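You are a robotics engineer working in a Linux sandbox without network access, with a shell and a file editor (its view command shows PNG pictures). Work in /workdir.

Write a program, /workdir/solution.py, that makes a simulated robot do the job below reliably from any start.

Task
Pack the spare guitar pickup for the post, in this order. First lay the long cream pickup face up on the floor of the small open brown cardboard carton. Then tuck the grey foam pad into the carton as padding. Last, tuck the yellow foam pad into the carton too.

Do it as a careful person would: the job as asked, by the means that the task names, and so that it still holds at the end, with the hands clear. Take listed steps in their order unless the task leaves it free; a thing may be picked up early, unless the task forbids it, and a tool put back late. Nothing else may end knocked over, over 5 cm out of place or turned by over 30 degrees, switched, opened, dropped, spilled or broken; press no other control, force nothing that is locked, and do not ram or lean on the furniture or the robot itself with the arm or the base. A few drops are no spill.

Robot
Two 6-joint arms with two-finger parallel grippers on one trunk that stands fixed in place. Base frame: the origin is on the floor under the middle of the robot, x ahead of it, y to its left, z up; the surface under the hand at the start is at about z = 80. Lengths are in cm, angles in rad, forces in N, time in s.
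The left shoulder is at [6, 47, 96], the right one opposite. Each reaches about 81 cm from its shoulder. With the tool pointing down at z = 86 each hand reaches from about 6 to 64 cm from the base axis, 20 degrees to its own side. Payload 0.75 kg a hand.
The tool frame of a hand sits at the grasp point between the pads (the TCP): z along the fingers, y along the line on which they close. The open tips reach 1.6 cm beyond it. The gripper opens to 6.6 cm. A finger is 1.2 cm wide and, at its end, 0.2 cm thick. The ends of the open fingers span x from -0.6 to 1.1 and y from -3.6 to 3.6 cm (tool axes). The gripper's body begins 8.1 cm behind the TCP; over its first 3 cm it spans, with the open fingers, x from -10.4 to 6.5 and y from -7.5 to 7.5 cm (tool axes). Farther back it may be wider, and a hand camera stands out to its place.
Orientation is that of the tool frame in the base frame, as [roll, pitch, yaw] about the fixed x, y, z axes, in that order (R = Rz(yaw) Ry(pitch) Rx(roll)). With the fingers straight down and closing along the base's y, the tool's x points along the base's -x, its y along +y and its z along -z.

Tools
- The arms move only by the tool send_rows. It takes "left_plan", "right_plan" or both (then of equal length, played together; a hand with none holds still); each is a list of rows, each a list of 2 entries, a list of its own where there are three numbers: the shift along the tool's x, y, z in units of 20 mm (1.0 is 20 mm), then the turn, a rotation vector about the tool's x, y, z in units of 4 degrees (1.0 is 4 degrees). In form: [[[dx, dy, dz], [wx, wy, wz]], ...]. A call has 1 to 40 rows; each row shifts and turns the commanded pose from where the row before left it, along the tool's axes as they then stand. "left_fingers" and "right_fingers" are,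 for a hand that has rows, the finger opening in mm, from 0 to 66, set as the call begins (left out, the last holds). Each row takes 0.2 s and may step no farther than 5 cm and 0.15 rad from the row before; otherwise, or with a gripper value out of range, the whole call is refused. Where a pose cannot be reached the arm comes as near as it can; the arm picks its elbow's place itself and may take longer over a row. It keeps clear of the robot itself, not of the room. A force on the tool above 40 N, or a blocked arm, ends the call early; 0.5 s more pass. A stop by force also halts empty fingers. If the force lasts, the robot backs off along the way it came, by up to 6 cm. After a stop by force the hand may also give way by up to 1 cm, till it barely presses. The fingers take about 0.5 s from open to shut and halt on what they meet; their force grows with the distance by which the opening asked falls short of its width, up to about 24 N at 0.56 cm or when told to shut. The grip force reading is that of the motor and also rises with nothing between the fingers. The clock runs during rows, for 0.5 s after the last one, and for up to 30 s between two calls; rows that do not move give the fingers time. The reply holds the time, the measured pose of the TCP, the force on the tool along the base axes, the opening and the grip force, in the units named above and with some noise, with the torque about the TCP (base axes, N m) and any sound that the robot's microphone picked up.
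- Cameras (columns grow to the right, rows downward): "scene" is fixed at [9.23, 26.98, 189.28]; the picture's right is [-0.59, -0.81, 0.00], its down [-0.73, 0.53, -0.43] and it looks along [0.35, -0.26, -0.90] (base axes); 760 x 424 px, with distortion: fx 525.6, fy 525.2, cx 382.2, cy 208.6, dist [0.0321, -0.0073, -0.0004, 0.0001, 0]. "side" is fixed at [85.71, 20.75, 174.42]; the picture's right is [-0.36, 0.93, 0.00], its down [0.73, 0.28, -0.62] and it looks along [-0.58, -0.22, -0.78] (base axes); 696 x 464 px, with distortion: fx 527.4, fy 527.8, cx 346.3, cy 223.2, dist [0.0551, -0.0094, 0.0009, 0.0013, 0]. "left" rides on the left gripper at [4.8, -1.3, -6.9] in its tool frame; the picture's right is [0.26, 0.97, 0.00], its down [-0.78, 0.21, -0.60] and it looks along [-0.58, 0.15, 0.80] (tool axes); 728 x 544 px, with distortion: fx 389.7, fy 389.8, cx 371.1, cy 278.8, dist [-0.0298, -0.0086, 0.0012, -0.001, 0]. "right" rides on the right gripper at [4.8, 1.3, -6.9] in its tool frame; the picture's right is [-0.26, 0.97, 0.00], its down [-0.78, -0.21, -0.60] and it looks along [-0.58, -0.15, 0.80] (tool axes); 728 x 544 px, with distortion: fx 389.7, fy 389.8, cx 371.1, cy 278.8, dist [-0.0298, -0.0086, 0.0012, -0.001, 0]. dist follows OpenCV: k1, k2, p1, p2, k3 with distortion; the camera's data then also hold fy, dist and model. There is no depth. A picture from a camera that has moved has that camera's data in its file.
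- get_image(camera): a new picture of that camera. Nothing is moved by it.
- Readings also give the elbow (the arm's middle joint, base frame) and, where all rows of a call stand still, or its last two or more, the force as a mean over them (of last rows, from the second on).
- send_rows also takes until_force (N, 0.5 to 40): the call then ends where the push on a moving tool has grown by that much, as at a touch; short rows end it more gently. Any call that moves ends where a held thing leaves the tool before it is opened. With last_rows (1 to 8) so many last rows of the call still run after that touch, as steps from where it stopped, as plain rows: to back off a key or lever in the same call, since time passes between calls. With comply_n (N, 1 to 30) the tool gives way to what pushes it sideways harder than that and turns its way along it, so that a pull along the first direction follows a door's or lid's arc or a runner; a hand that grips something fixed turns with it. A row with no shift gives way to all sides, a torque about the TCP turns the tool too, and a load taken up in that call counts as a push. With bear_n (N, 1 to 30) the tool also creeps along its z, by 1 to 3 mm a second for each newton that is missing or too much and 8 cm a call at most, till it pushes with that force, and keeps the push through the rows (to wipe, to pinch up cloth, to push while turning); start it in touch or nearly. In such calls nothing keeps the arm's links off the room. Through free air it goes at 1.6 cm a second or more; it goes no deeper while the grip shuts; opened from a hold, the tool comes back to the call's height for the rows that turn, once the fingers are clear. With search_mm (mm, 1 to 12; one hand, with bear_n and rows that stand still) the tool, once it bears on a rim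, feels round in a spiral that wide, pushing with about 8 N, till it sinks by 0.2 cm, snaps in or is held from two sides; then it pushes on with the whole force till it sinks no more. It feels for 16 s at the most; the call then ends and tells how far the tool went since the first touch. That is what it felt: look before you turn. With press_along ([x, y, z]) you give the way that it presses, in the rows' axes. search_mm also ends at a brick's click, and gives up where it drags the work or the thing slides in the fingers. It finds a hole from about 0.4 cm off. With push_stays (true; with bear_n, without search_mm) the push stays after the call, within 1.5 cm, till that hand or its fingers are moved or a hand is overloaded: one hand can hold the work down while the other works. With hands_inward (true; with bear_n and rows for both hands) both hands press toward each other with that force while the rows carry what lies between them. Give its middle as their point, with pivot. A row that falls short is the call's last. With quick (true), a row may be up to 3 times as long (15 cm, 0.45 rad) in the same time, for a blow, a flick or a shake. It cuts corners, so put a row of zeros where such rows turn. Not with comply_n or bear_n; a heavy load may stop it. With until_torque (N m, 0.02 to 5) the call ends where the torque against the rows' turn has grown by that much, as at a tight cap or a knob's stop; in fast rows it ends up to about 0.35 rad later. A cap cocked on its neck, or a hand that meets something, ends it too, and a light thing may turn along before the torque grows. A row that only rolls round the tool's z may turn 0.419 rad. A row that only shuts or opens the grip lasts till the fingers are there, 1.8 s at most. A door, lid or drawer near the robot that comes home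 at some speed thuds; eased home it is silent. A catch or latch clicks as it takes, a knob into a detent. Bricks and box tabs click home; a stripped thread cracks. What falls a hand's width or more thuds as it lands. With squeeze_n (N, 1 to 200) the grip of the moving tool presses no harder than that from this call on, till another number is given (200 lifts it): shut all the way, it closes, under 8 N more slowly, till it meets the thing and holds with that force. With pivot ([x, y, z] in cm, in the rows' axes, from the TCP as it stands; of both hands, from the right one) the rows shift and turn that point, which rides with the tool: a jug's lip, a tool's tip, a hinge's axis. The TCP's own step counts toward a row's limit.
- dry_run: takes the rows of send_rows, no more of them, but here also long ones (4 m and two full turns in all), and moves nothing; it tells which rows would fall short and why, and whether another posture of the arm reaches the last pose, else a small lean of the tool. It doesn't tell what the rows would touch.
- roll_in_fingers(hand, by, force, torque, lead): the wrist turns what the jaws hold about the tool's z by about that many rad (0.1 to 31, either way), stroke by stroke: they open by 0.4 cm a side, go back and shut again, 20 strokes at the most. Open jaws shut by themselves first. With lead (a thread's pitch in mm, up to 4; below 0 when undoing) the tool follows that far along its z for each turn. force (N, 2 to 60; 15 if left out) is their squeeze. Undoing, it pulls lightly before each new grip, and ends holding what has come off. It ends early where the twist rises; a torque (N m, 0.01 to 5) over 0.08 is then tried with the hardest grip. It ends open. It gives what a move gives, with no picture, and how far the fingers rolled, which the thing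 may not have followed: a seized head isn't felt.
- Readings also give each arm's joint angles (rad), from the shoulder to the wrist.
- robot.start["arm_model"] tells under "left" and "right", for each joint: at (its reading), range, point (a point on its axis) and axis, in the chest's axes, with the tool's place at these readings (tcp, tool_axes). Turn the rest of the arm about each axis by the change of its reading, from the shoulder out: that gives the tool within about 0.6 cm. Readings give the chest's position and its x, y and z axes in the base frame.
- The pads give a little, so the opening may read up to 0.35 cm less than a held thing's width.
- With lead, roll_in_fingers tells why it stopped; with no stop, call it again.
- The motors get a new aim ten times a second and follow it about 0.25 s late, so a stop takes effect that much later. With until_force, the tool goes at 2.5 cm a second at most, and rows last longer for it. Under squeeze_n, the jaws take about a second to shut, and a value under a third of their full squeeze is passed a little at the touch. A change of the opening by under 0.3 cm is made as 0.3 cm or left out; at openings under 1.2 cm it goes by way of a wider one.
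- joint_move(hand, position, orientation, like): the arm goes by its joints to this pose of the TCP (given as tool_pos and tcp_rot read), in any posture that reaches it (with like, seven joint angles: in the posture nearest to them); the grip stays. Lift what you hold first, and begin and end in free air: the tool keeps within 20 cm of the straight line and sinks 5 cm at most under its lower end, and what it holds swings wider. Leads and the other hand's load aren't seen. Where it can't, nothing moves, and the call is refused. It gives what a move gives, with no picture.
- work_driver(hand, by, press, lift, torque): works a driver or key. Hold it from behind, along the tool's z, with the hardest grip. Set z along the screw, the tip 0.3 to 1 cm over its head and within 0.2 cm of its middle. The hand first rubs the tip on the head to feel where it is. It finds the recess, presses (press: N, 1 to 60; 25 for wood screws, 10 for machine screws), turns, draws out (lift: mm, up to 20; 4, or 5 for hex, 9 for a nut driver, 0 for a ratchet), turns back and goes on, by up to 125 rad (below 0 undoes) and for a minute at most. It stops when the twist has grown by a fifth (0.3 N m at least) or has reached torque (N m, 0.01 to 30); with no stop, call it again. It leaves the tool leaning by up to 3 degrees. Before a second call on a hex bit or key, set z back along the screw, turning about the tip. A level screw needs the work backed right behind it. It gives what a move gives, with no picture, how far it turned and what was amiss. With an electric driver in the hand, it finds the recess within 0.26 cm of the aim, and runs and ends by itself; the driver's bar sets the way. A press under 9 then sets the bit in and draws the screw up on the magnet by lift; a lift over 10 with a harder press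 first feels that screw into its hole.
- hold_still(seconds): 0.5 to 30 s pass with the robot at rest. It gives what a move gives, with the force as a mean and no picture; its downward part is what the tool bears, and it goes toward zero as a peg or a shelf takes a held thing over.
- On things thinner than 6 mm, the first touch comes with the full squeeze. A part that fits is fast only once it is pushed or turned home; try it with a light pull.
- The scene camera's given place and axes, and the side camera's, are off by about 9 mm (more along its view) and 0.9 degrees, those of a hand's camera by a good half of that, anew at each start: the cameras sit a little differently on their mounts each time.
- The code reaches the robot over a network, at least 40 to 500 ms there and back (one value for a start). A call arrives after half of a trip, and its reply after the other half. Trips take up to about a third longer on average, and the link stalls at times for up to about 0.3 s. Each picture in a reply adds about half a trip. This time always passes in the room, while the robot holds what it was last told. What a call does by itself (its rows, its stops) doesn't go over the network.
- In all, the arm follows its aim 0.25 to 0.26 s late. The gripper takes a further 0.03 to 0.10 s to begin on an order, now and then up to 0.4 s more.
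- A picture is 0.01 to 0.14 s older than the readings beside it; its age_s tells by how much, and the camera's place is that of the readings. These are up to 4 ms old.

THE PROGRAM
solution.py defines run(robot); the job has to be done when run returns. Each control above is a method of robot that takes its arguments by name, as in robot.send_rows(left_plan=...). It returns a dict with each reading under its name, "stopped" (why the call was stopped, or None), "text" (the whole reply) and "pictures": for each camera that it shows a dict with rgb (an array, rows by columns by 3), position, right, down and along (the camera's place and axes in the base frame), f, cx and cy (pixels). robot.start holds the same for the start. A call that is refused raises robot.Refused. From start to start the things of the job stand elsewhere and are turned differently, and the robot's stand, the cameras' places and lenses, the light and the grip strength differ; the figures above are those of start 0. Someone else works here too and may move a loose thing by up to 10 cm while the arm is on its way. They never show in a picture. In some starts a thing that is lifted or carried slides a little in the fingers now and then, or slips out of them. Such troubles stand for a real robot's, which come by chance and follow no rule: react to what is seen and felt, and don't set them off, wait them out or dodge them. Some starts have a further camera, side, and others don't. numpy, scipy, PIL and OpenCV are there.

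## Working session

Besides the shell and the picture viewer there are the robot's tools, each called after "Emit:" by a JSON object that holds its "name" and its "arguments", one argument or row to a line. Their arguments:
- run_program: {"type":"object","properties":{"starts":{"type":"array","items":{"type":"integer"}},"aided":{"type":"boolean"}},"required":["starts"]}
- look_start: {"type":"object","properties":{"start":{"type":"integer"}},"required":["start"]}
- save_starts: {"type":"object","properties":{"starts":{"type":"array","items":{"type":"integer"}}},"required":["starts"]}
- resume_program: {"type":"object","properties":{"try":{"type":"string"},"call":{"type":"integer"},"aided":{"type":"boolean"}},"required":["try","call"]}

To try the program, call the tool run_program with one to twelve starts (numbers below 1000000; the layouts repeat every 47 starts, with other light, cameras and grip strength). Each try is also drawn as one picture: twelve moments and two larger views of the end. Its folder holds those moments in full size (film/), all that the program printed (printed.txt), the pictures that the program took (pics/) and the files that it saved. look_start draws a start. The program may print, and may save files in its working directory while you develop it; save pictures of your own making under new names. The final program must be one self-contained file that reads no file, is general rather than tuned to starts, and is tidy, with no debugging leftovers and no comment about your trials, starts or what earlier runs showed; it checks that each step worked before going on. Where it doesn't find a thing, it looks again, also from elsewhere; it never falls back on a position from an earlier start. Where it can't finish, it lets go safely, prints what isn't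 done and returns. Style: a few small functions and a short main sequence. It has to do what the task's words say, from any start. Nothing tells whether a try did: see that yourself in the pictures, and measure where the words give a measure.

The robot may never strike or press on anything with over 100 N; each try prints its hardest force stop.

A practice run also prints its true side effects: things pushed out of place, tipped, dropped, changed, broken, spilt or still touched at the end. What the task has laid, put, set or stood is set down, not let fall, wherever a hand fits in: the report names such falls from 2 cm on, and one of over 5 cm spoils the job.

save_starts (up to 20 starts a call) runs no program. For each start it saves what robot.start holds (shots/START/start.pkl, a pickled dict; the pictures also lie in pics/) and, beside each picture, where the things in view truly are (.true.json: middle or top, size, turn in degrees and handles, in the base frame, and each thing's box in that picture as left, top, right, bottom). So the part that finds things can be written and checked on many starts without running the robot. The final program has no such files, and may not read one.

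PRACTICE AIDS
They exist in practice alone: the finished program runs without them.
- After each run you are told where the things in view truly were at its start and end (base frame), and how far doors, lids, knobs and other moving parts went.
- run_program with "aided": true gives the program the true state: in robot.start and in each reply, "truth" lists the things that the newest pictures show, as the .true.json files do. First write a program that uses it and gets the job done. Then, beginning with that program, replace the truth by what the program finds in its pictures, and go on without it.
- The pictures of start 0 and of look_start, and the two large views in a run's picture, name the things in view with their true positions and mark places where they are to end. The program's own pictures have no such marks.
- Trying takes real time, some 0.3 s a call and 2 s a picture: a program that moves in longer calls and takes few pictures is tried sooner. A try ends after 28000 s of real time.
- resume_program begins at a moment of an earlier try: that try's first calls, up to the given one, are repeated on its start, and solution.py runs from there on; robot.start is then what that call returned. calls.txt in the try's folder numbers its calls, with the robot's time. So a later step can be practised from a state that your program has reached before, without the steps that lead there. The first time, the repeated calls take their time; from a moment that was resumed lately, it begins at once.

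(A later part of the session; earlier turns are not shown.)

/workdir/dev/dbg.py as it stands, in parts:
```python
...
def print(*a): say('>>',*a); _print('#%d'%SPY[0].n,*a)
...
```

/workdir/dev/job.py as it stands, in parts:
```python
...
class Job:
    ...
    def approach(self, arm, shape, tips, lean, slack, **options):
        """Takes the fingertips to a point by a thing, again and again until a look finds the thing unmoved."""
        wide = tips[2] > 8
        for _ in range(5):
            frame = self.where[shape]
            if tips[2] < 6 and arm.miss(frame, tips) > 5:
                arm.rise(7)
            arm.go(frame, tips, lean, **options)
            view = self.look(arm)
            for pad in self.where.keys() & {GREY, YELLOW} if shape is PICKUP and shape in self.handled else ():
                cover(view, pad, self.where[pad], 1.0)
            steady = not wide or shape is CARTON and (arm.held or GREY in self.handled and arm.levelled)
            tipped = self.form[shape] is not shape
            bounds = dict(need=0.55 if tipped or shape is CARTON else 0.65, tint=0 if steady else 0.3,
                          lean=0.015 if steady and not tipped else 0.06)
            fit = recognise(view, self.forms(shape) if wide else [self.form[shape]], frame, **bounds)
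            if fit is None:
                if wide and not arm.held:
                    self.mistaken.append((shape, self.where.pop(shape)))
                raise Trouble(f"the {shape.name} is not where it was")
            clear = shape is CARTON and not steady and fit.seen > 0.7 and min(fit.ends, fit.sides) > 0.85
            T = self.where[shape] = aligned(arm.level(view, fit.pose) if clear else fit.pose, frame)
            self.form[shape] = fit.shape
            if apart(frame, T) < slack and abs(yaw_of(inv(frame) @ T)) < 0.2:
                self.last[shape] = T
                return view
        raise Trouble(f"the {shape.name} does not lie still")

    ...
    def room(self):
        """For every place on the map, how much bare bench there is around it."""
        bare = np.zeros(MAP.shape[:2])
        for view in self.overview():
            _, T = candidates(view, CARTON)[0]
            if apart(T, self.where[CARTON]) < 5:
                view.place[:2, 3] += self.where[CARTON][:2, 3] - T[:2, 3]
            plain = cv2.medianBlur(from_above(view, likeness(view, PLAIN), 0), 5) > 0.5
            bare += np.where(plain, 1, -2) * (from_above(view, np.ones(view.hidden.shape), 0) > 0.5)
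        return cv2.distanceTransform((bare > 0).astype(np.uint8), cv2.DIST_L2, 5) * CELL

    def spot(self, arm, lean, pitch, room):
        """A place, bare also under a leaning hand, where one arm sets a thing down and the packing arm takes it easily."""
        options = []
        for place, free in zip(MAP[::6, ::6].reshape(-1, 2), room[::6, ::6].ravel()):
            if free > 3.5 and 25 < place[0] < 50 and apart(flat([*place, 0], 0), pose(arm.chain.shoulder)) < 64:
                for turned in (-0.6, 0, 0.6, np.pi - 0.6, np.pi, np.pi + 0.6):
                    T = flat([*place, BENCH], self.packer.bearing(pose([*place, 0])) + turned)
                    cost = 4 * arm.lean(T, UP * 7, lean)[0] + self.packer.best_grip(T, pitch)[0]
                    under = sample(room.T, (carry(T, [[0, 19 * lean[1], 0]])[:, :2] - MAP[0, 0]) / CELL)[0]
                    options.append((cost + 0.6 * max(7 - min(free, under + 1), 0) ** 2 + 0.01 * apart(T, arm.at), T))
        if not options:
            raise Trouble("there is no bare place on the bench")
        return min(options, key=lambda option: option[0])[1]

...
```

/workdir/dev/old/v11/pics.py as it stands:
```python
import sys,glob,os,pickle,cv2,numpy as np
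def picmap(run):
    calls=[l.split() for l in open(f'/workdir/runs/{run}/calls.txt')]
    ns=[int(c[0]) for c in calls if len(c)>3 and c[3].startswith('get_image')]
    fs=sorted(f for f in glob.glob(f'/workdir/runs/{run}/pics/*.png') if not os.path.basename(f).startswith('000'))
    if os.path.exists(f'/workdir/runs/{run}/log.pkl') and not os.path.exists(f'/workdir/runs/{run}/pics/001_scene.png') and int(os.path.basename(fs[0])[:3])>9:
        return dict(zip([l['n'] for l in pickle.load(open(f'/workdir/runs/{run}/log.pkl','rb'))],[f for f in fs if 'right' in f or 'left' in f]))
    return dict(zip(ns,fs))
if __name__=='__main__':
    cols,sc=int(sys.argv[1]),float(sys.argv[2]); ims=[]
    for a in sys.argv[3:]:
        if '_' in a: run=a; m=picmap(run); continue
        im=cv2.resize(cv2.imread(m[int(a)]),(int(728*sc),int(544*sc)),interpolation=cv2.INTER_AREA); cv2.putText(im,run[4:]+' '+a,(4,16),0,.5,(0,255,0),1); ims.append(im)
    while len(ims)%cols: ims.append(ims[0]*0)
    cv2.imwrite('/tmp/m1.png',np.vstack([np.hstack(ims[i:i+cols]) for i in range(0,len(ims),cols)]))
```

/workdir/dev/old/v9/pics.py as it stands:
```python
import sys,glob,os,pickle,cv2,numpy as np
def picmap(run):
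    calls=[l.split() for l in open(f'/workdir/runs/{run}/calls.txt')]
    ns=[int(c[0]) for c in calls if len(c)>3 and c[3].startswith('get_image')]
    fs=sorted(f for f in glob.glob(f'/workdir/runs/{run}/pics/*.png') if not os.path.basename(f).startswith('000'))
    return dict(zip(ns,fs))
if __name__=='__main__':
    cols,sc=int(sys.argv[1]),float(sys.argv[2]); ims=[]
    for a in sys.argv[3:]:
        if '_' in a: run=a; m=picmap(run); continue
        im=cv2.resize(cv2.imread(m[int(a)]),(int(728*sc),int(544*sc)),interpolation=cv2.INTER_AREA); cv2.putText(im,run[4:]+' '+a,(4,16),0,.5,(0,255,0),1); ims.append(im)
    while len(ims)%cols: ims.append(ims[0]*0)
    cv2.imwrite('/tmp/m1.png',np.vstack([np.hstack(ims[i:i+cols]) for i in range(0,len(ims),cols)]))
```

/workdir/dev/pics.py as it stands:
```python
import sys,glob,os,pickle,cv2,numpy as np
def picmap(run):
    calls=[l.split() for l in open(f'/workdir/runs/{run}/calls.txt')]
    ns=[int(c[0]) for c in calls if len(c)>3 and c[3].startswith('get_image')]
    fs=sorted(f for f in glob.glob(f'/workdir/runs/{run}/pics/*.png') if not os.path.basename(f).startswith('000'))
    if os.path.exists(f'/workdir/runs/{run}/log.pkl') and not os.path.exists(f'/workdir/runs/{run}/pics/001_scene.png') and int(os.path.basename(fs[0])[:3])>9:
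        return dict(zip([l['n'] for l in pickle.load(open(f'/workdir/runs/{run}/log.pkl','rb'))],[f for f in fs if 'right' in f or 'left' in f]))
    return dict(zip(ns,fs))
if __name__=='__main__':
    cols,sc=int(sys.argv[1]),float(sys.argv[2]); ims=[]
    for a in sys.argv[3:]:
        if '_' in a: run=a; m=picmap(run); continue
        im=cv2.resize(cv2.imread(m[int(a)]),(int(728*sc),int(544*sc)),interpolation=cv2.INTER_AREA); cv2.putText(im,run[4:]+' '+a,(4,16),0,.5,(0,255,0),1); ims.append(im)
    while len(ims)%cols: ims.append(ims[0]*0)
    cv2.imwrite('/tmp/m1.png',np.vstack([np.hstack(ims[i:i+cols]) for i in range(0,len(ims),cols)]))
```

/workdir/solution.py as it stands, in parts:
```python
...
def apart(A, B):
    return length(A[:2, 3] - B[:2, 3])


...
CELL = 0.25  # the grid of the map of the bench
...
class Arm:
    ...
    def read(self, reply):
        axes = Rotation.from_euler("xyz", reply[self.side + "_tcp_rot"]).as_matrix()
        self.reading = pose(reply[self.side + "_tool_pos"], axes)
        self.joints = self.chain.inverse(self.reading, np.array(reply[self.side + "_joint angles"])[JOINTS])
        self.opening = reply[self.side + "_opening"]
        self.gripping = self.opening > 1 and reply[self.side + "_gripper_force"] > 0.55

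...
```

```bash
cd /workdir/runs/054_start5; awk -F'[# ]' '$2>=100 && $2<=215' log.txt | grep -v "fit rec\|== survey\|lying" | cut -c1-190; ls pics | head -5; cp pics/000_scene.png /tmp/m2.png
```

```text
#100 t128 == pinch right 
#101 t130    r to [37.79 -2.88 84.1 ] err [-0.23 -0.14 -0.42] rot 0.4 tilt 16 F [-17. -18.  -0.] o 2.81 0.2
#102 t131    r to [37.79 -2.88 83.3 ] err [0.1  0.05 0.12] rot 0.3 tilt 16 F [-16. -16.   3.] o 2.81 0.6
#103 t132    r to [37.79 -2.88 82.3 ] err [0.26 0.18 0.04] rot 0.6 tilt 16 F [6. 4. 5.] o 2.78 0.0
#104 t133    r to [37.79 -2.88 80.9 ] err [0.14 0.05 0.2 ] rot 0.5 tilt 16 F [5. 5. 7.] o 2.78 0.0
#107 t136    hold pickup [ 0.63 -0.13 -0.99] [16. -9.  1.] e0.27 s0.58 col0.05 in_hand [0.34 0.   2.4 ] true [-0.8   0.04  1.24] 107
#108 t138    r to [37.81 -2.77 86.  ] err [-0.24 -0.07 -0.16] rot 1.0 tilt 16 F [-1. -0. -9.] o 1.45 12.6
#109 t138    hold pickup [-0.6  -0.14  0.92] [-13.   8.  -2.] e0.41 s0.55 col0.32 in_hand [0.34 0.   2.4 ] true [-0.83 -0.09  1.19] 107
#109 t138 == spot right   
#109 t138    spot [ 34.  -36.5] 20.569808285622024
#109 t138 == set_down right  
#110 t143    r to [ 33.82 -36.02  86.11] err [-0.07  0.25  0.45] rot 2.0 tilt 40 F [ 8. 11. -6.] o 1.45 12.7
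#111 t144    r to [ 33.82 -36.02  81.81] err [-0.27 -0.03  0.15] rot 0.7 tilt 40 F [2. 3. 6.] o 1.45 12.6
#112 t146    r to [ 33.82 -36.02  80.51] err [-0.25 -0.29 -0.08] rot 0.7 tilt 40 F [0. 1. 9.] o 1.45 12.4
#114 t147    pic o 3.01 TRUTH carton [39.9 -2. ] 63 z81.8 
#115 t149    r to [ 33.23 -34.44  82.  ] err [-0.15  0.03  0.45] rot 1.5 tilt 40 F [  0.  -2. -10.] o 3.36 0.1
#116 t151    r to [ 33.07 -34.41  88.  ] err [-0.24 -0.1   0.36] rot 1.8 tilt 39 F [ 0. -1. -9.] o 3.36 0.0
#118 t153    r to [ 31.66 -37.38  91.  ] err [0.43 0.27 0.45] rot 1.0 tilt 0 F [11.  6. -2.] o 6.55 0.0
#120 t155    r to [ 32.67 -34.98  90.8 ] err [0.07 0.04 0.  ] rot 0.3 tilt 0 F [-11.  -5.  -1.] o 6.55 0.0
#121 t155 == pick_up right pickup 
#122 t156    r to [ 34.89 -34.12  86.94] err [-0.03  0.06 -0.02] rot 0.6 tilt 0 F [-9. -6.  1.] o 6.55 0.1
#124 t158    r to [ 34.86 -34.26  84.43] err [-0.17  0.16 -0.07] rot 0.7 tilt 0 F [-0.  0.  4.] o 3.36 0.0
#126 t160    r to [ 34.89 -34.33  80.7 ] err [ 0.03  0.04 -0.06] rot 0.2 tilt 0 F [2. 2. 6.] o 3.36 0.1
#129 t161    hold pickup [ 0.03 -0.02  0.01] [-1. -1. -0.] e1.00 s1.00 col0.43 in_hand [ 0.35 -0.    2.06] true [0.09 0.11 1.4 ] 0
#130 t164 TEXT stopped in row 7 (right hand): the held thing left the tool; the commanded pose is now the measured one []
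#130 t164    r to [ 34.91 -34.3   86.  ] err [ 0.11 -0.04  0.07] rot 0.3 tilt 0 F [-1.  1. -0.] o 1.5 0.0
#130 t164 >> Trying again: the right arm stopped: stopped in row 7 (right hand): the held thing left the tool; the commanded pose is now the measured one
#130 t164 == recover
#131 t166    r to [ 35.02 -34.34  88.  ] err [ 0.03 -0.17 -0.13] rot 0.8 tilt 0 F [  0.   0. -10.] o 1.5 0.0
#132 t168    r to [38.95 -4.13 91.09] err [ 0.15 -0.37 -0.47] rot 1.1 tilt 0 F [-14. -20.  -3.] o 6.58 0.1
#133 t168 == fetch pickup
#134 t172    r to [ 33.02 -35.13  91.  ] err [-0.25 -0.21  0.14] rot 0.7 tilt 0 F [12.  6. -0.] o 6.58 0.0
#136 t175    r to [ 34.98 -40.    91.13] err [-0.3  -0.33 -0.16] rot 0.7 tilt 0 F [-11.  -1.  -0.] o 6.58 0.1
#138 t178    r to [ 23.99 -50.01 100.  ] err [0.25 0.06 0.56] rot 1.6 tilt 0 F [ 6.  2. -4.] o 6.58 0.0
#141 t181    r to [ 34.82 -39.9   91.51] err [0.48 0.12 0.27] rot 0.8 tilt 0 F [-10.  -4.   0.] o 6.58 0.1
#142 t181 == roll_over right  
#143 t183    r to [ 37.3  -39.57  87.66] err [0.44 0.24 0.16] rot 0.7 tilt 0 F [-12.  -1.   1.] o 6.58 0.0
#145 t185    r to [ 37.46 -39.73  84.62] err [-0.17 -0.14 -0.04] rot 0.4 tilt 0 F [2. 1. 7.] o 3.38 0.0
#146 t185 == pinch right 
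#147 t187    r to [ 37.52 -39.8   83.9 ] err [-0.02  0.12 -0.05] rot 0.5 tilt 26 F [-12.   2.   2.] o 3.38 0.0
#148 t188    r to [ 37.52 -39.8   83.1 ] err [-0.    0.03 -0.07] rot 0.4 tilt 26 F [2. 0. 6.] o 3.38 0.1
#149 t189    r to [ 37.52 -39.8   82.1 ] err [0.06 0.09 0.06] rot 0.1 tilt 26 F [ 3. -1.  6.] o 3.38 0.2
#150 t190    r to [ 37.52 -39.8   80.3 ] err [ 0.03 -0.08  0.78] rot 0.6 tilt 26 F [-4. -4. 28.] o 3.17 0.1
#153 t193    hold pickup [-0.13  0.02  0.19] [-0.  0. -3.] e0.23 s0.42 col0.00 in_hand [0.34 0.   2.4 ] true [0.17 0.11 1.92] 180
#154 t196    r to [ 37.66 -39.85  86.  ] err [ 0.03  0.19 -0.07] rot 0.5 tilt 26 F [  0.  -0. -10.] o 1.98 24.4
#155 t196    hold pickup [ 0. -0.  0.] [ 0. -0. -0.] e0.00 s0.00 col0.00 in_hand [0.34 0.   2.4 ] true [ 0.11 -0.11  2.14] 167
#155 t196 == spot right   
#155 t196    spot [ 37.  -60.5] -23.508591205353994
#155 t196 == set_down right  
#156 t200    r to [ 37.21 -60.03  86.11] err [ 0.02  0.15 -0.14] rot 0.6 tilt 40 F [-10.  -0.   1.] o 1.98 23.9
#157 t201    r to [ 37.21 -60.03  81.81] err [ 0.    0.15 -0.02] rot 0.6 tilt 40 F [3. 1. 6.] o 1.98 24.0
#158 t203    r to [ 37.21 -60.03  80.51] err [-0.06 -0.09  0.16] rot 1.1 tilt 40 F [-4.  2. 11.] o 1.98 23.9
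#160 t204    pic o 3.2 TRUTH carton [39.9 -2. ] 63 z81.8 
#161 t206    r to [ 37.88 -58.48  82.  ] err [ 0.02 -0.01  0.04] rot 0.5 tilt 40 F [-2. -2. -9.] o 3.38 0.2
#162 t208    r to [ 37.9 -58.5  88. ] err [-0.02  0.22 -0.04] rot 0.1 tilt 40 F [-1. -1. -9.] o 3.38 0.0
#164 t210    r to [ 34.71 -59.5   91.  ] err [-0.08  0.08  0.05] rot 0.8 tilt 0 F [13. -4. -3.] o 6.58 0.0
#166 t214    r to [ 23.99 -50.01 100.  ] err [-0.15 -0.17  0.46] rot 1.8 tilt 0 F [10. -3.  3.] o 6.58 0.0
#169 t216    r to [ 35.9  -59.21  91.23] err [-0.26  0.03 -0.43] rot 0.7 tilt 0 F [-10.   5.   1.] o 6.58 0.0
#170 t216 == roll_over right  
#171 t219    r to [ 38.36 -60.23  86.93] err [-0.24 -0.04 -0.28] rot 0.8 tilt 0 F [-6.  2.  1.] o 6.58 0.0
#173 t220    r to [ 38.3  -60.44  84.17] err [-0.22  0.16 -0.23] rot 0.3 tilt 0 F [ 0. -1.  5.] o 3.17 0.2
#174 t220 == pinch right 
#175 t222    r to [ 38.25 -60.53  83.9 ] err [ 0.14  0.05 -0.07] rot 0.8 tilt 26 F [-10.  10.   1.] o 3.17 0.0
#176 t223    r to [ 38.25 -60.53  83.1 ] err [ 0.01  0.18 -0.1 ] rot 0.9 tilt 26 F [-1.  0.  5.] o 3.17 0.0
#177 t224    r to [ 38.25 -60.53  82.1 ] err [0.12 0.02 0.23] rot 0.5 tilt 26 F [ 2. -1.  6.] o 3.17 0.1
#178 t226    r to [ 38.25 -60.53  80.7 ] err [0.05 0.03 0.31] rot 0.6 tilt 26 F [-2. -4. 15.] o 3.1 0.1
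#181 t228    hold pickup [ 0.89 -0.02 -1.05] [18. -2.  0.] e0.32 s0.92 col0.29 in_hand [0.34 0.   2.4 ] true [0.04 0.09 1.39] 117
#182 t231 TEXT stopped in row 7 (right hand): the held thing left the tool; the commanded pose is now the measured one []
#182 t231    r to [ 38.43 -60.37  86.  ] err [-0.02 -0.04  0.11] rot 0.5 tilt 26 F [ 1.  0. -0.] o 1.15 0.0
#182 t231 >> Trying again: the right arm stopped: stopped in row 7 (right hand): the held thing left the tool; the commanded pose is now the measured one
#182 t231 == recover
#183 t232    r to [ 38.41 -60.41  88.  ] err [-0.07 -0.31  0.29] rot 0.9 tilt 26 F [ -1.   1. -10.] o 1.15 0.1
#184 t237    r to [38.62 -4.31 91.05] err [ 0.01 -0.3  -0.84] rot 1.3 tilt 0 F [-14. -19.  -4.] o 6.58 0.1
#185 t237 == fetch pickup
#186 t242    r to [ 23.99 -50.01 100.  ] err [ 0.16 -0.28  0.26] rot 2.2 tilt 0 F [10.  0.  2.] o 6.58 0.1
#189 t245    r to [ 36.13 -60.17  91.  ] err [-0.06 -0.16  0.11] rot 1.0 tilt 0 F [-10.   6.   0.] o 6.58 0.0
#191 t248    r to [ 35.22 -57.43  90.54] err [ 0.09 -0.17  0.21] rot 1.0 tilt 0 F [12. -6. -1.] o 6.58 0.2
#192 t248 == roll_over right  
#193 t250    r to [ 37.52 -58.44  86.49] err [-0.03  0.06  0.2 ] rot 0.5 tilt 0 F [-10.   5.   2.] o 6.58 0.0
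#195 t252    r to [ 37.33 -58.52  84.2 ] err [-0.1   0.07 -0.18] rot 0.3 tilt 0 F [ 2. -1.  7.] o 3.17 0.0
#196 t252 == pinch right 
#197 t254    r to [ 37.33 -58.56  83.9 ] err [ 0.15 -0.12  0.03] rot 0.5 tilt 26 F [-8.  8.  1.] o 3.17 0.0
#198 t254    r to [ 37.33 -58.56  83.1 ] err [-0.   -0.03  0.17] rot 0.3 tilt 26 F [ 2. -0.  5.] o 3.17 0.1
#199 t256    r to [ 37.33 -58.56  82.1 ] err [-0.   -0.07 -0.03] rot 0.6 tilt 26 F [ 1. -3.  7.] o 3.17 0.1
#200 t257    r to [ 37.33 -58.56  80.7 ] err [0.01 0.02 0.32] rot 0.3 tilt 26 F [-1. -2. 15.] o 3.13 0.1
#203 t260    hold pickup [ 0.38  0.2  -0.37] [24. -5.  1.] e0.00 s0.74 col0.28 in_hand [0.34 0.   2.4 ] true [0.04 0.13 1.33] 117
#204 t262    r to [ 37.42 -58.47  86.  ] err [ 0.12 -0.15 -0.11] rot 0.1 tilt 26 F [ 2. -2. -9.] o 1.45 12.3
#205 t262    hold pickup [ 1.21 -0.06 -0.59] [ 16. -16.   4.] e0.82 s0.86 col0.26 in_hand [0.34 0.   2.4 ] true [0.03 0.   1.47] 117
#205 t262 == spot right   
#205 t262    spot [ 37.  -48.5] -2.748731172762138
#205 t262 == set_down right  
#206 t266    r to [ 37.02 -47.99  86.11] err [-0.11 -0.17 -0.14] rot 0.9 tilt 40 F [-11.  -5.   1.] o 1.45 12.5
#207 t267    r to [ 37.02 -47.99  81.81] err [-0.08 -0.21 -0.19] rot 0.9 tilt 40 F [1. 2. 5.] o 1.45 12.5
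#208 t269    r to [ 37.02 -47.99  80.51] err [ 0.01 -0.05  0.07] rot 0.3 tilt 40 F [3. 2. 7.] o 1.45 12.7
#210 t270    pic o 3.13 TRUTH carton [39.9 -2. ] 63 z81.8 
#211 t272    r to [ 37.11 -46.3   82.  ] err [ 0.   -0.14 -0.03] rot 0.7 tilt 40 F [ -2.  -1. -10.] o 3.36 0.1
#212 t274    r to [ 37.11 -46.44  88.  ] err [ 0.02 -0.04 -0.13] rot 0.7 tilt 40 F [ -0.  -2. -11.] o 3.36 0.1
#214 t276    r to [ 34.5  -48.38  91.  ] err [0.23 0.11 0.35] rot 0.9 tilt 0 F [13.  1. -2.] o 6.55 0.0
000_left.json
000_left.png
000_right.json
000_right.png
000_scene.json
```

View /workdir/runs/054_start5/film.png

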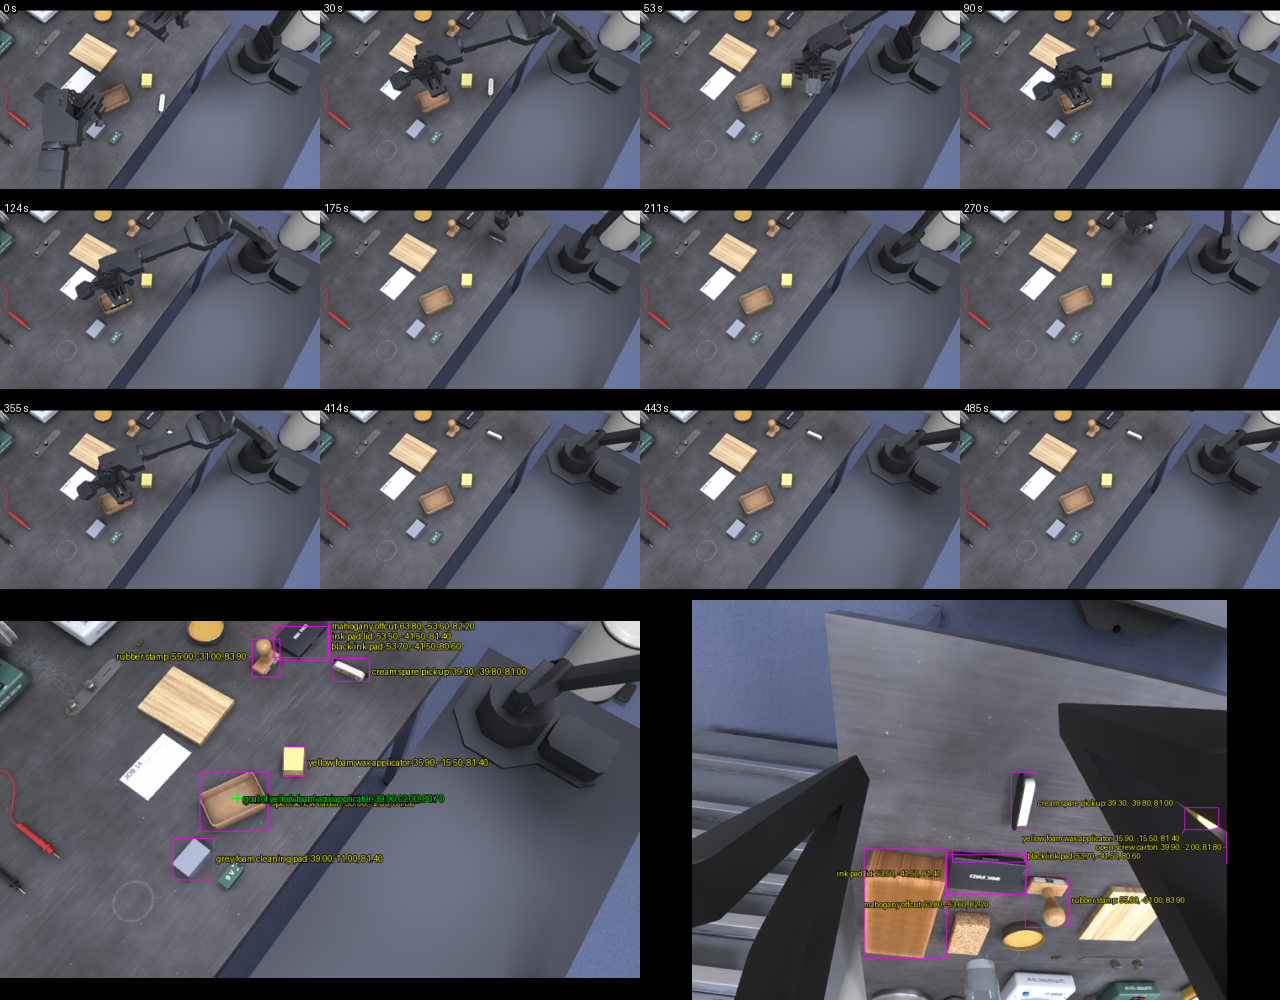

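```bash
cd /workdir/dev; cat ed.py | head -20; python3 - <<'E'
s=open('job.py').read()
a="""            if fit is None:
                if wide and not arm.held:
"""
b="""            if fit is None or wide and fit.shape.faint and min(fit.ends, fit.sides) < 0.8:
                if wide and not arm.held:
"""
assert s.count(a)==1; s=s.replace(a,b)
a="""        return cv2.distanceTransform((bare > 0).astype(np.uint8), cv2.DIST_L2, 5) * CELL
"""
b="""        bare[:, [0, -1]] = 0  # nothing is known beyond the map
"""+a
assert s.count(a)==1; s=s.replace(a,b)
a="** 2 + 0.01 * apart(T, arm.at), T))"
assert s.count(a)==1; s=s.replace(a,"** 2 + 0.03 * apart(T, arm.at), T))")
open('job.py','w').write(s)
E
cat mk.sh; sh mk.sh "dbg.py x13.py"; wc -l ../solution.py
```

```text
def sub(f,a,b):
    s=open(f).read(); assert s.count(a)==1,(f,a,s.count(a)); open(f,'w').write(s.replace(a,b))
def between(f,a,b,new):
    s=open(f).read(); i=s.index(a); j=s.index(b,i) if b else len(s); open(f,'w').write(s[:i]+new+s[j:])
cd /workdir/dev; cat vis.py find.py kin.py arm.py job.py $1 > ../solution.py; python3 -c "import sys; sys.path.insert(0,'..'); import solution"; wc -l ../solution.py
1281 ../solution.py
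1281 ../solution.py
```

Emit:
{"name": "run_program", "arguments": {
  "starts": [5,33,18,40],
  "aided": true
}}

```text
start 5: the program ran to its end; ended at 148 s after 118 calls; force stops 0; side effects: none; picture: runs/055_start5/film.png
truly, at the start (base frame, cm): cream spare pickup middle [25.7, -11.5, 80.7], turned -61.0 degrees; screw box top [41.5, -1.7, 80.4], turned 62.0 degrees; grey foam cleaning pad middle [39.0, 11.0, 81.4]; open screw carton middle [41.5, -1.7, 81.8], turned 62.0 degrees; yellow foam wax applicator middle [35.9, -15.5, 81.4]; nine volt battery middle [31.5, 9.2, 80.8], turned -90.0 degrees; white index card middle [58.0, 1.0, 80.0], turned -90.0 degrees; red test probe middle [64.5, 25.0, 80.6], turned -90.0 degrees; rubber stamp middle [55.0, -31.0, 83.9], turned -90.0 degrees; black test probe middle [64.5, 33.0, 80.6], turned -90.0 degrees; maple finish sample middle [62.0, -13.0, 80.6], turned -86.0 degrees
truly, at the end (base frame, cm): cream spare pickup middle [38.2, -3.6, 81.1], turned -121.0 degrees; screw box top [40.4, -3.8, 80.4], turned 62.0 degrees; grey foam cleaning pad middle [39.0, 11.0, 81.4]; open screw carton middle [40.4, -3.8, 81.8], turned 62.0 degrees; yellow foam wax applicator middle [35.9, -15.5, 81.4]; ink pad lid middle [53.5, -41.5, 81.4], turned to -0.0 degrees (shut 0.0, open 115.0); black ink pad middle [53.7, -41.5, 80.6], turned -90.0 degrees; third tuning peg middle [59.9, 46.7, 83.3], turned to 0.0 degrees (shut 0.0, open 360.0); first tuning peg middle [59.9, 53.5, 83.3], turned to 0.0 degrees (shut 0.0, open 360.0); rubber stamp middle [55.0, -31.0, 83.9], turned -90.0 degrees; mahogany offcut middle [63.0, -54.0, 82.2], turned -90.0 degrees
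truly, parts that move: third tuning peg turns from 0 (shut) to 360 (open) degrees: 0 at the start, 0 to 0 on the way, 0 at the end; first tuning peg turns from 0 (shut) to 360 (open) degrees: 0 at the start, 0 to 0 on the way, 0 at the end; ink pad lid turns from 0 (shut) to 115 (open) degrees: -0 at the start, -0 to -0 on the way, -0 at the end; control plate tone knob turns from 0 (shut) to 300 (open) degrees: 0 at the start, 0 to 0 on the way, 0 at the end; second tuning peg turns from 0 (shut) to 360 (open) degrees: 0 at the start, 0 to 0 on the way, 0 at the end; second string post turns from 0 (shut) to 360 (open) degrees: 0 at the start, 0 to 0 on the way, 0 at the end; third string post turns from 0 (shut) to 360 (open) degrees: 0 at the start, 0 to 0 on the way, 0 at the end; first string post turns from 0 (shut) to 360 (open) degrees: 0 at the start, 0 to 0 on the way, 0 at the end
#15 Trying again: the pickup is not where it was
#42 RIM [38.0, -2.2, 82.8] 24
#42 Trying again: fake
#49 Trying again: the pickup is not where it was
#58 Trying again: the pickup is not where it was
#67 Trying again: the pickup is not where it was
#89 Trying again: a finger is blocked on its way down to the pickup
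#113 Trying again: a finger is blocked on its way down to the pickup
end t148 right TRUTH carton [40.4 -3.8] 62 z81.8 | pick [-0.86  2.04] z81.1 yaw-3 top81.9 0

start 33: the program ran to its end; ended at 219 s after 148 calls; force stops 0; side effects: none; picture: runs/055_start33/film.png
truly, at the start (base frame, cm): cream spare pickup middle [25.8, 0.8, 80.7], turned -133.0 degrees; screw box top [41.7, 13.7, 80.4], turned -79.0 degrees; grey foam cleaning pad middle [38.7, 30.3, 81.4]; open screw carton middle [41.7, 13.7, 81.8], turned -79.0 degrees; yellow foam wax applicator middle [31.1, -9.5, 81.4]; nine volt battery middle [31.5, 20.1, 80.8], turned -90.0 degrees; first tuning peg middle [59.8, 28.5, 83.3], turned to 0.0 degrees (shut 0.0, open 360.0); first string post middle [62.9, 28.5, 85.7], turned to 0.0 degrees (shut 0.0, open 360.0); second tuning peg middle [59.8, 25.1, 83.3], turned to 0.0 degrees (shut 0.0, open 360.0); white index card middle [58.0, -24.0, 80.0], turned -90.0 degrees; red test probe middle [64.5, 0.0, 80.6], turned -90.0 degrees; second string post middle [62.9, 25.1, 85.7], turned to 0.0 degrees (shut 0.0, open 360.0); third tuning peg middle [59.8, 21.7, 83.3], turned to 0.0 degrees (shut 0.0, open 360.0); black test probe middle [64.5, 8.0, 80.6], turned -90.0 degrees; fourth string post middle [67.1, 28.5, 85.7], turned to -0.0 degrees (shut 0.0, open 360.0); fifth string post middle [67.1, 25.1, 85.7], turned to -0.0 degrees (shut 0.0, open 360.0)
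truly, at the end (base frame, cm): cream spare pickup middle [39.2, 14.7, 81.1], turned -79.0 degrees; screw box top [41.6, 14.1, 80.4], turned -78.0 degrees; grey foam cleaning pad middle [38.7, 30.3, 81.4]; open screw carton middle [41.6, 14.1, 81.8], turned -78.0 degrees; yellow foam wax applicator middle [31.1, -9.5, 81.4]; nine volt battery middle [31.5, 20.1, 80.8], turned -90.0 degrees; rubber stamp middle [55.0, -56.0, 83.9], turned -90.0 degrees; ink pad lid middle [53.5, -66.5, 81.4], turned to -0.0 degrees (shut 0.0, open 115.0); black ink pad middle [53.7, -66.5, 80.6], turned -90.0 degrees
truly, parts that move: first tuning peg turns from 0 (shut) to 360 (open) degrees: 0 at the start, 0 to 0 on the way, 0 at the end; first string post turns from 0 (shut) to 360 (open) degrees: 0 at the start, 0 to 0 on the way, 0 at the end; second tuning peg turns from 0 (shut) to 360 (open) degrees: 0 at the start, 0 to 0 on the way, 0 at the end; second string post turns from 0 (shut) to 360 (open) degrees: 0 at the start, 0 to 0 on the way, 0 at the end; third tuning peg turns from 0 (shut) to 360 (open) degrees: 0 at the start, 0 to 0 on the way, 0 at the end; fourth string post turns from 0 (shut) to 360 (open) degrees: -0 at the start, -0 to -0 on the way, -0 at the end; fifth string post turns from 0 (shut) to 360 (open) degrees: -0 at the start, -0 to -0 on the way, -0 at the end; sixth string post turns from 0 (shut) to 360 (open) degrees: -0 at the start, -0 to -0 on the way, -0 at the end
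#33 RIM [38.5, 16.0, 84.3] 0
#33 Trying again: fake
#54 DROP [42.6, 26.8, 81.0] 96
#54 Trying again: fake
#87 ROLL side 96 -> 0 [49.2, 34.5, 80.7]
#105 DROP [45.8, 42.1, 80.7] 0
#105 Trying again: fake
end t219 left TRUTH carton [41.6 14.1] -78 z81.8 | pick [-1.09  2.22] z81.1 yaw-1 top81.9 0

start 18: the program ran to its end; ended at 294 s after 184 calls; force stops 0; side effects: none; picture: runs/055_start18/film.png
truly, at the start (base frame, cm): cream spare pickup middle [26.7, -17.9, 80.7], turned -170.0 degrees; screw box top [44.2, -8.8, 80.4], turned -59.0 degrees; grey foam cleaning pad middle [37.9, 19.7, 81.4]; open screw carton middle [44.2, -8.8, 81.8], turned -59.0 degrees; yellow foam wax applicator middle [31.6, -25.1, 81.4]; nine volt battery middle [31.5, 2.5, 80.8], turned -90.0 degrees; third tuning peg middle [59.8, 26.7, 83.3], turned to 0.0 degrees (shut 0.0, open 360.0); red test probe middle [64.5, 5.0, 80.6], turned -90.0 degrees; black test probe middle [64.5, 13.0, 80.6], turned -90.0 degrees; third string post middle [62.9, 26.7, 85.7], turned to 0.0 degrees (shut 0.0, open 360.0); second tuning peg middle [59.8, 30.1, 83.3], turned to 0.0 degrees (shut 0.0, open 360.0); second string post middle [62.9, 30.1, 85.7], turned to 0.0 degrees (shut 0.0, open 360.0); first tuning peg middle [59.8, 33.5, 83.3], turned to 0.0 degrees (shut 0.0, open 360.0); sixth string post middle [67.1, 26.7, 85.7], turned to -0.0 degrees (shut 0.0, open 360.0); first string post middle [62.9, 33.5, 85.7], turned to 0.0 degrees (shut 0.0, open 360.0); white index card middle [58.0, -19.0, 80.0], turned -90.0 degrees
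truly, at the end (base frame, cm): cream spare pickup middle [42.9, -11.3, 81.1], turned 119.0 degrees; screw box top [44.4, -9.4, 80.4], turned -61.0 degrees; grey foam cleaning pad middle [37.9, 19.7, 81.4]; open screw carton middle [44.4, -9.4, 81.8], turned -61.0 degrees; yellow foam wax applicator middle [31.6, -25.1, 81.4]; rubber stamp middle [55.0, -51.0, 83.9], turned -90.0 degrees; ink pad lid middle [53.5, -61.5, 81.4], turned to -0.0 degrees (shut 0.0, open 115.0); black ink pad middle [53.7, -61.5, 80.6], turned -90.0 degrees; first tuning peg middle [59.8, 33.5, 83.3], turned to 0.0 degrees (shut 0.0, open 360.0)
truly, parts that move: third tuning peg turns from 0 (shut) to 360 (open) degrees: 0 at the start, 0 to 0 on the way, 0 at the end; third string post turns from 0 (shut) to 360 (open) degrees: 0 at the start, 0 to 0 on the way, 0 at the end; second tuning peg turns from 0 (shut) to 360 (open) degrees: 0 at the start, 0 to 0 on the way, 0 at the end; second string post turns from 0 (shut) to 360 (open) degrees: 0 at the start, 0 to 0 on the way, 0 at the end; first tuning peg turns from 0 (shut) to 360 (open) degrees: 0 at the start, 0 to 0 on the way, 0 at the end; sixth string post turns from 0 (shut) to 360 (open) degrees: -0 at the start, -0 to -0 on the way, -0 at the end; first string post turns from 0 (shut) to 360 (open) degrees: 0 at the start, 0 to 0 on the way, 0 at the end; ink pad lid turns from 0 (shut) to 115 (open) degrees: -0 at the start, -0 to -0 on the way, -0 at the end
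#31 RIM [43.3, -12.7, 84.3] 0
#31 Trying again: fake
#52 DROP [43.2, -20.9, 80.7] 180
#52 Trying again: fake
#59 Trying again: the pickup is not where it was
#93 ROLL face 180 -> 97 [43.2, -27.7, 81.0]
#121 ROLL side 97 -> 0 [46.9, -46.8, 80.7]
#141 DROP [44.8, -44.1, 80.7] 0
#141 Trying again: fake
end t294 right TRUTH carton [44.4 -9.4] 119 z81.8 | pick [-0.93  2.23] z81.1 yaw0 top81.9 0

start 40: the program ran to its end; ended at 443 s after 305 calls; force stops 1, the hardest at 45 N; side effects: spare pickup tipped; picture: runs/055_start40/film.png
truly, at the start (base frame, cm): cream spare pickup middle [35.5, 0.2, 80.7], turned 81.0 degrees; screw box top [45.1, 14.1, 80.4], turned 24.0 degrees; grey foam cleaning pad middle [41.1, 31.2, 81.4]; open screw carton middle [45.1, 14.1, 81.8], turned 24.0 degrees; yellow foam wax applicator middle [44.9, 0.9, 81.4]; nine volt battery middle [31.5, 27.1, 80.8], turned -90.0 degrees; white index card middle [58.0, -14.0, 80.0], turned -90.0 degrees; second tuning peg middle [59.8, 35.1, 83.3], turned to 0.0 degrees (shut 0.0, open 360.0); third tuning peg middle [59.8, 31.7, 83.3], turned to 0.0 degrees (shut 0.0, open 360.0); first tuning peg middle [59.8, 38.5, 83.3], turned to 0.0 degrees (shut 0.0, open 360.0); second string post middle [62.9, 35.1, 85.7], turned to 0.0 degrees (shut 0.0, open 360.0); red test probe middle [64.5, 10.0, 80.6], turned -90.0 degrees; third string post middle [62.9, 31.7, 85.7], turned to 0.0 degrees (shut 0.0, open 360.0); first string post middle [62.9, 38.5, 85.7], turned to 0.0 degrees (shut 0.0, open 360.0); fifth string post middle [67.1, 35.1, 85.7], turned to -0.0 degrees (shut 0.0, open 360.0); black test probe middle [64.5, 18.0, 80.6], turned -90.0 degrees
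truly, at the end (base frame, cm): cream spare pickup middle [28.6, 28.2, 81.0], turned -176.0 degrees; screw box top [45.1, 14.1, 80.4], turned 24.0 degrees; grey foam cleaning pad middle [41.1, 31.2, 81.4]; open screw carton middle [45.1, 14.1, 81.8], turned 24.0 degrees; yellow foam wax applicator middle [44.9, 0.9, 81.4]; nine volt battery middle [30.9, 31.5, 80.8], turned -88.0 degrees; rubber stamp middle [55.0, -46.0, 83.9], turned -90.0 degrees; ink pad lid middle [53.5, -56.5, 81.4], turned to -0.0 degrees (shut 0.0, open 115.0); black ink pad middle [53.7, -56.5, 80.6], turned -90.0 degrees; first tuning peg middle [59.8, 38.5, 83.3], turned to 0.0 degrees (shut 0.0, open 360.0); second tuning peg middle [59.8, 35.1, 83.3], turned to 0.0 degrees (shut 0.0, open 360.0); first string post middle [62.9, 38.5, 85.7], turned to 0.0 degrees (shut 0.0, open 360.0); third tuning peg middle [59.8, 31.7, 83.3], turned to 0.0 degrees (shut 0.0, open 360.0); second string post middle [62.9, 35.1, 85.7], turned to 0.0 degrees (shut 0.0, open 360.0)
truly, parts that move: second tuning peg turns from 0 (shut) to 360 (open) degrees: 0 at the start, 0 to 0 on the way, 0 at the end; third tuning peg turns from 0 (shut) to 360 (open) degrees: 0 at the start, 0 to 0 on the way, 0 at the end; first tuning peg turns from 0 (shut) to 360 (open) degrees: 0 at the start, 0 to 0 on the way, 0 at the end; second string post turns from 0 (shut) to 360 (open) degrees: 0 at the start, 0 to 0 on the way, 0 at the end; third string post turns from 0 (shut) to 360 (open) degrees: 0 at the start, 0 to 0 on the way, 0 at the end; first string post turns from 0 (shut) to 360 (open) degrees: 0 at the start, 0 to 0 on the way, 0 at the end; fifth string post turns from 0 (shut) to 360 (open) degrees: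 -0 at the start, -0 to -0 on the way, -0 at the end; sixth string post turns from 0 (shut) to 360 (open) degrees: -0 at the start, -0 to -0 on the way, -0 at the end
#38 RIM [41.4, 15.6, 84.3] 0
#38 Trying again: fake
#61 DROP [26.8, 23.9, 80.7] 0
#61 Trying again: fake
#84 DROP [28.6, 23.2, 81.0] 97
#84 Trying again: fake
#89 Trying again: the pickup is not where it was
#118 Trying again: the pickup is not in the fingers
#139 Trying again: the pickup is not in the fingers
#160 Trying again: the pickup is not in the fingers
#181 Trying again: the pickup is not in the fingers
#202 Trying again: the pickup is not in the fingers
#223 Trying again: the pickup is not in the fingers
#244 Trying again: the pickup is not in the fingers
#265 Trying again: the pickup is not in the fingers
#282 Trying again: the left arm stopped: stopped in row 1 (left hand): the force on the tool passed its limit at 45 N (the readings are from after the stop); the commanded pose is now the measured one
#303 Trying again: the pickup is not in the fingers
#303 Not done, still to go into the carton: pickup, grey pad, yellow pad
end t443 left TRUTH carton [45.1 14.1] 24 z81.8
```

```bash
cd /workdir/runs/055_start40; awk -F'[# ]' '$2>=84 && $2<=140' log.txt | grep -v "== survey\|lying\|carton \[" | cut -c1-190; cd ../../dev; python3 - <<'E'
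from pics import picmap
print([k for k in picmap('055_start40') if 84<=k<=140])
E
```

```text
#84 t121 >> Trying again: fake
#84 t121 == recover
#85 t122    l to [30.97 14.57 90.75] err [ 0.02 -0.03  0.02] rot 0.1 tilt 0 F [-6.  9. -2.] o 1.54 0.0
#86 t124    l to [43.12 13.69 91.  ] err [-0.06 -0.06 -0.3 ] rot 0.5 tilt 0 F [-17.  15.  -4.] o 6.58 0.0
#87 t124    fit rec pickup None
#87 t124 == fetch pickup
#88 t128    l to [28.87 14.05 91.  ] err [-0.09  0.01 -0.05] rot 0.3 tilt 0 F [ 11. -14.   0.] o 6.58 0.1
#89 t128    fit rec pickup None
#89 t128 >> Trying again: the pickup is not where it was
#89 t128 == recover
#90 t131    l to [28.78 14.07 90.95] err [-0.04  0.03 -0.01] rot 0.1 tilt 0 F [  9. -13.   0.] o 6.58 0.0
#91 t133    l to [43.15 13.67 91.01] err [-0.29 -0.12 -0.36] rot 0.6 tilt 0 F [-18.  15.  -4.] o 6.58 0.0
#92 t133    fit rec pickup None
#92 t133 == fetch pickup
#92 t133 == search 
#93 t138    l to [ 24.  50. 100.] err [-0.15 -0.12  0.31] rot 1.3 tilt 0 F [11.  1.  3.] o 6.58 0.1
#96 t142    l to [ 26.99  20.15 100.  ] err [ 0.1   0.11 -0.29] rot 0.5 tilt 0 F [-8. 11. -6.] o 6.58 0.1
#98 t145    l to [ 24.  50. 100.] err [0.21 0.02 0.67] rot 2.1 tilt 0 F [11.  1.  3.] o 6.58 0.0
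#98 t145    where {'yellow pad': array([45.75,  1.  ]), 'grey pad': array([40.25, 31.5 ]), 'carton': array([45.51, 14.64]), 'pickup': array([29.25, 22.75])}
#99 t150    l to [26.75 22.75 91.  ] err [ 0.15  0.04 -0.06] rot 0.9 tilt 0 F [-8. 10. -1.] o 6.58 0.0
#100 t150    fit rec pickup on its side [28.91 24.09 79.78] yaw -2 tilt 1.7 e0.94 s0.98 seen1.00 col0.75
#101 t154    l to [ 24.  50. 100.] err [-0.16 -0.03  0.01] rot 1.4 tilt 0 F [ 2. -1. -9.] o 6.58 0.0
#104 t158    l to [26.41 24.19 90.78] err [ 0.18  0.24 -0.2 ] rot 0.4 tilt 0 F [-8. 10. -1.] o 6.58 0.0
#105 t158    fit rec pickup on its side [28.82 24.06 79.84] yaw -2 tilt 1.5 e1.00 s1.00 seen1.00 col0.75
#105 t158 == roll_over left  
#106 t161    l to [28.82 24.06 86.84] err [ 0.02 -0.1  -0.06] rot 0.4 tilt 0 F [-7.  6.  2.] o 6.58 0.1
#107 t161    fit rec pickup on its side [28.69 24.07 79.98] yaw -2 tilt 4.7 e0.94 s0.98 seen1.00 col0.79
#108 t163    l to [28.69 24.07 84.28] err [-0.07  0.23 -0.04] rot 0.5 tilt 0 F [ 3. -2.  7.] o 3.19 0.0
#109 t163    fit rec pickup on its side [28.67 24.09 80.03] yaw -2 tilt 4.0 e0.94 s0.98 seen1.00 col0.82
#109 t163 == pinch left 
#110 t165    l to [28.67 24.09 83.9 ] err [ 0.14 -0.07  0.3 ] rot 0.7 tilt 26 F [11. -8. -4.] o 3.19 0.0
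#111 t166    l to [28.67 24.09 83.1 ] err [0.27 0.06 0.06] rot 0.5 tilt 26 F [ 3. -1.  7.] o 3.19 0.0
#112 t168    l to [28.67 24.09 82.1 ] err [ 0.01 -0.03 -0.02] rot 0.3 tilt 26 F [ 4. -0.  6.] o 3.19 0.1
#113 t169    l to [28.67 24.09 80.7 ] err [ 0.14 -0.34  0.58] rot 0.9 tilt 26 F [ 2. -1. 18.] o 3.3 2.0
#116 t172    hold pickup [-0.38 -0.53 -1.32] [-27.  -7.  -5.] e0.55 s0.91 col0.38 in_hand [0.34 0.   2.4 ] true [0.64 0.14 2.22] 96
#117 t174    l to [28.89 23.45 86.  ] err [0.35 0.17 0.45] rot 1.0 tilt 27 F [ -2.   2. -10.] o 1.2 0.0
#118 t174 >> Trying again: the pickup is not in the fingers
#118 t174 == recover
#119 t176    l to [29.24 23.62 88.  ] err [ 0.05 -0.08 -0.12] rot 0.2 tilt 27 F [ -1.   0. -11.] o 1.2 0.1
#120 t178    l to [43.21 13.68 91.02] err [-0.15 -0.06 -0.29] rot 1.1 tilt 0 F [-18.  16.  -4.] o 6.55 0.1
#121 t178    fit rec pickup None
#121 t178 == fetch pickup
#122 t184    l to [ 24.  50. 100.] err [-0.26 -0.26 -0.14] rot 1.3 tilt 0 F [11. -1.  4.] o 6.55 0.1
#125 t188    l to [27.05 24.4  91.  ] err [-0.   -0.11 -0.1 ] rot 0.5 tilt 0 F [-8.  9. -1.] o 6.55 0.0
#126 t188    fit rec pickup on its side [28.68 24.53 79.94] yaw -1 tilt 3.3 e1.00 s0.99 seen1.00 col0.75
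#126 t188 == roll_over left  
#127 t190    l to [28.68 24.53 86.94] err [-0.09  0.02 -0.09] rot 0.4 tilt 0 F [ 0. -2.  5.] o 6.55 0.1
#128 t190    fit rec pickup on its side [28.62 24.56 79.94] yaw -1 tilt 4.2 e0.94 s0.99 seen1.00 col0.78
#129 t192    l to [28.62 24.56 84.24] err [0.02 0.04 0.02] rot 0.3 tilt 0 F [ 3. -2.  6.] o 3.14 0.1
#130 t192    fit rec pickup on its side [28.56 24.59 80.02] yaw -1 tilt 4.6 e0.94 s0.98 seen1.00 col0.77
#130 t192 == pinch left 
#131 t195    l to [28.56 24.59 83.9 ] err [ 0.03 -0.02  0.04] rot 0.3 tilt 26 F [12. -7. -4.] o 3.14 0.0
#132 t196    l to [28.56 24.59 83.1 ] err [-0.01 -0.1  -0.01] rot 0.5 tilt 26 F [ 4. -1.  7.] o 3.14 0.1
#133 t197    l to [28.56 24.59 82.1 ] err [-0.11 -0.02  0.09] rot 0.2 tilt 26 F [ 3. -0.  7.] o 3.14 0.1
#134 t199    l to [28.56 24.59 80.7 ] err [ 0.02 -0.25  0.6 ] rot 0.9 tilt 26 F [-6. -1. 19.] o 3.28 2.7
#137 t202    hold pickup [-0.05 -0.52 -1.43] [-26. -10.  -6.] e0.55 s0.89 col0.38 in_hand [0.34 0.   2.4 ] true [0.3  0.22 2.19] 96
#138 t205    l to [28.86 24.07 86.  ] err [ 0.09  0.18 -0.07] rot 0.3 tilt 27 F [ -2.   0. -10.] o 1.23 0.0
#139 t205 >> Trying again: the pickup is not in the fingers
#139 t205 == recover
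#140 t206    l to [28.94 24.25 88.  ] err [0.04 0.01 0.02] rot 0.3 tilt 27 F [ -2.   1. -11.] o 1.23 0.0
[84, 87, 89, 92, 94, 95, 97, 100, 102, 103, 105, 107, 109, 116, 118, 121, 123, 124, 126, 128, 130, 137, 139]
```

```bash
cd /workdir/dev; python3 pics.py 3 0.7 055_start40 105 109 116 118 130 137; sed -n '112,118p' ../runs/055_start40/calls.txt | cut -c1-300
```

```text
112 167.6 s send_rows
113 169.2 s send_rows
114 170.7 s send_rows
115 172.0 s send_rows
116 172.2 s get_image
117 174.5 s send_rows
118 174.7 s get_image
```

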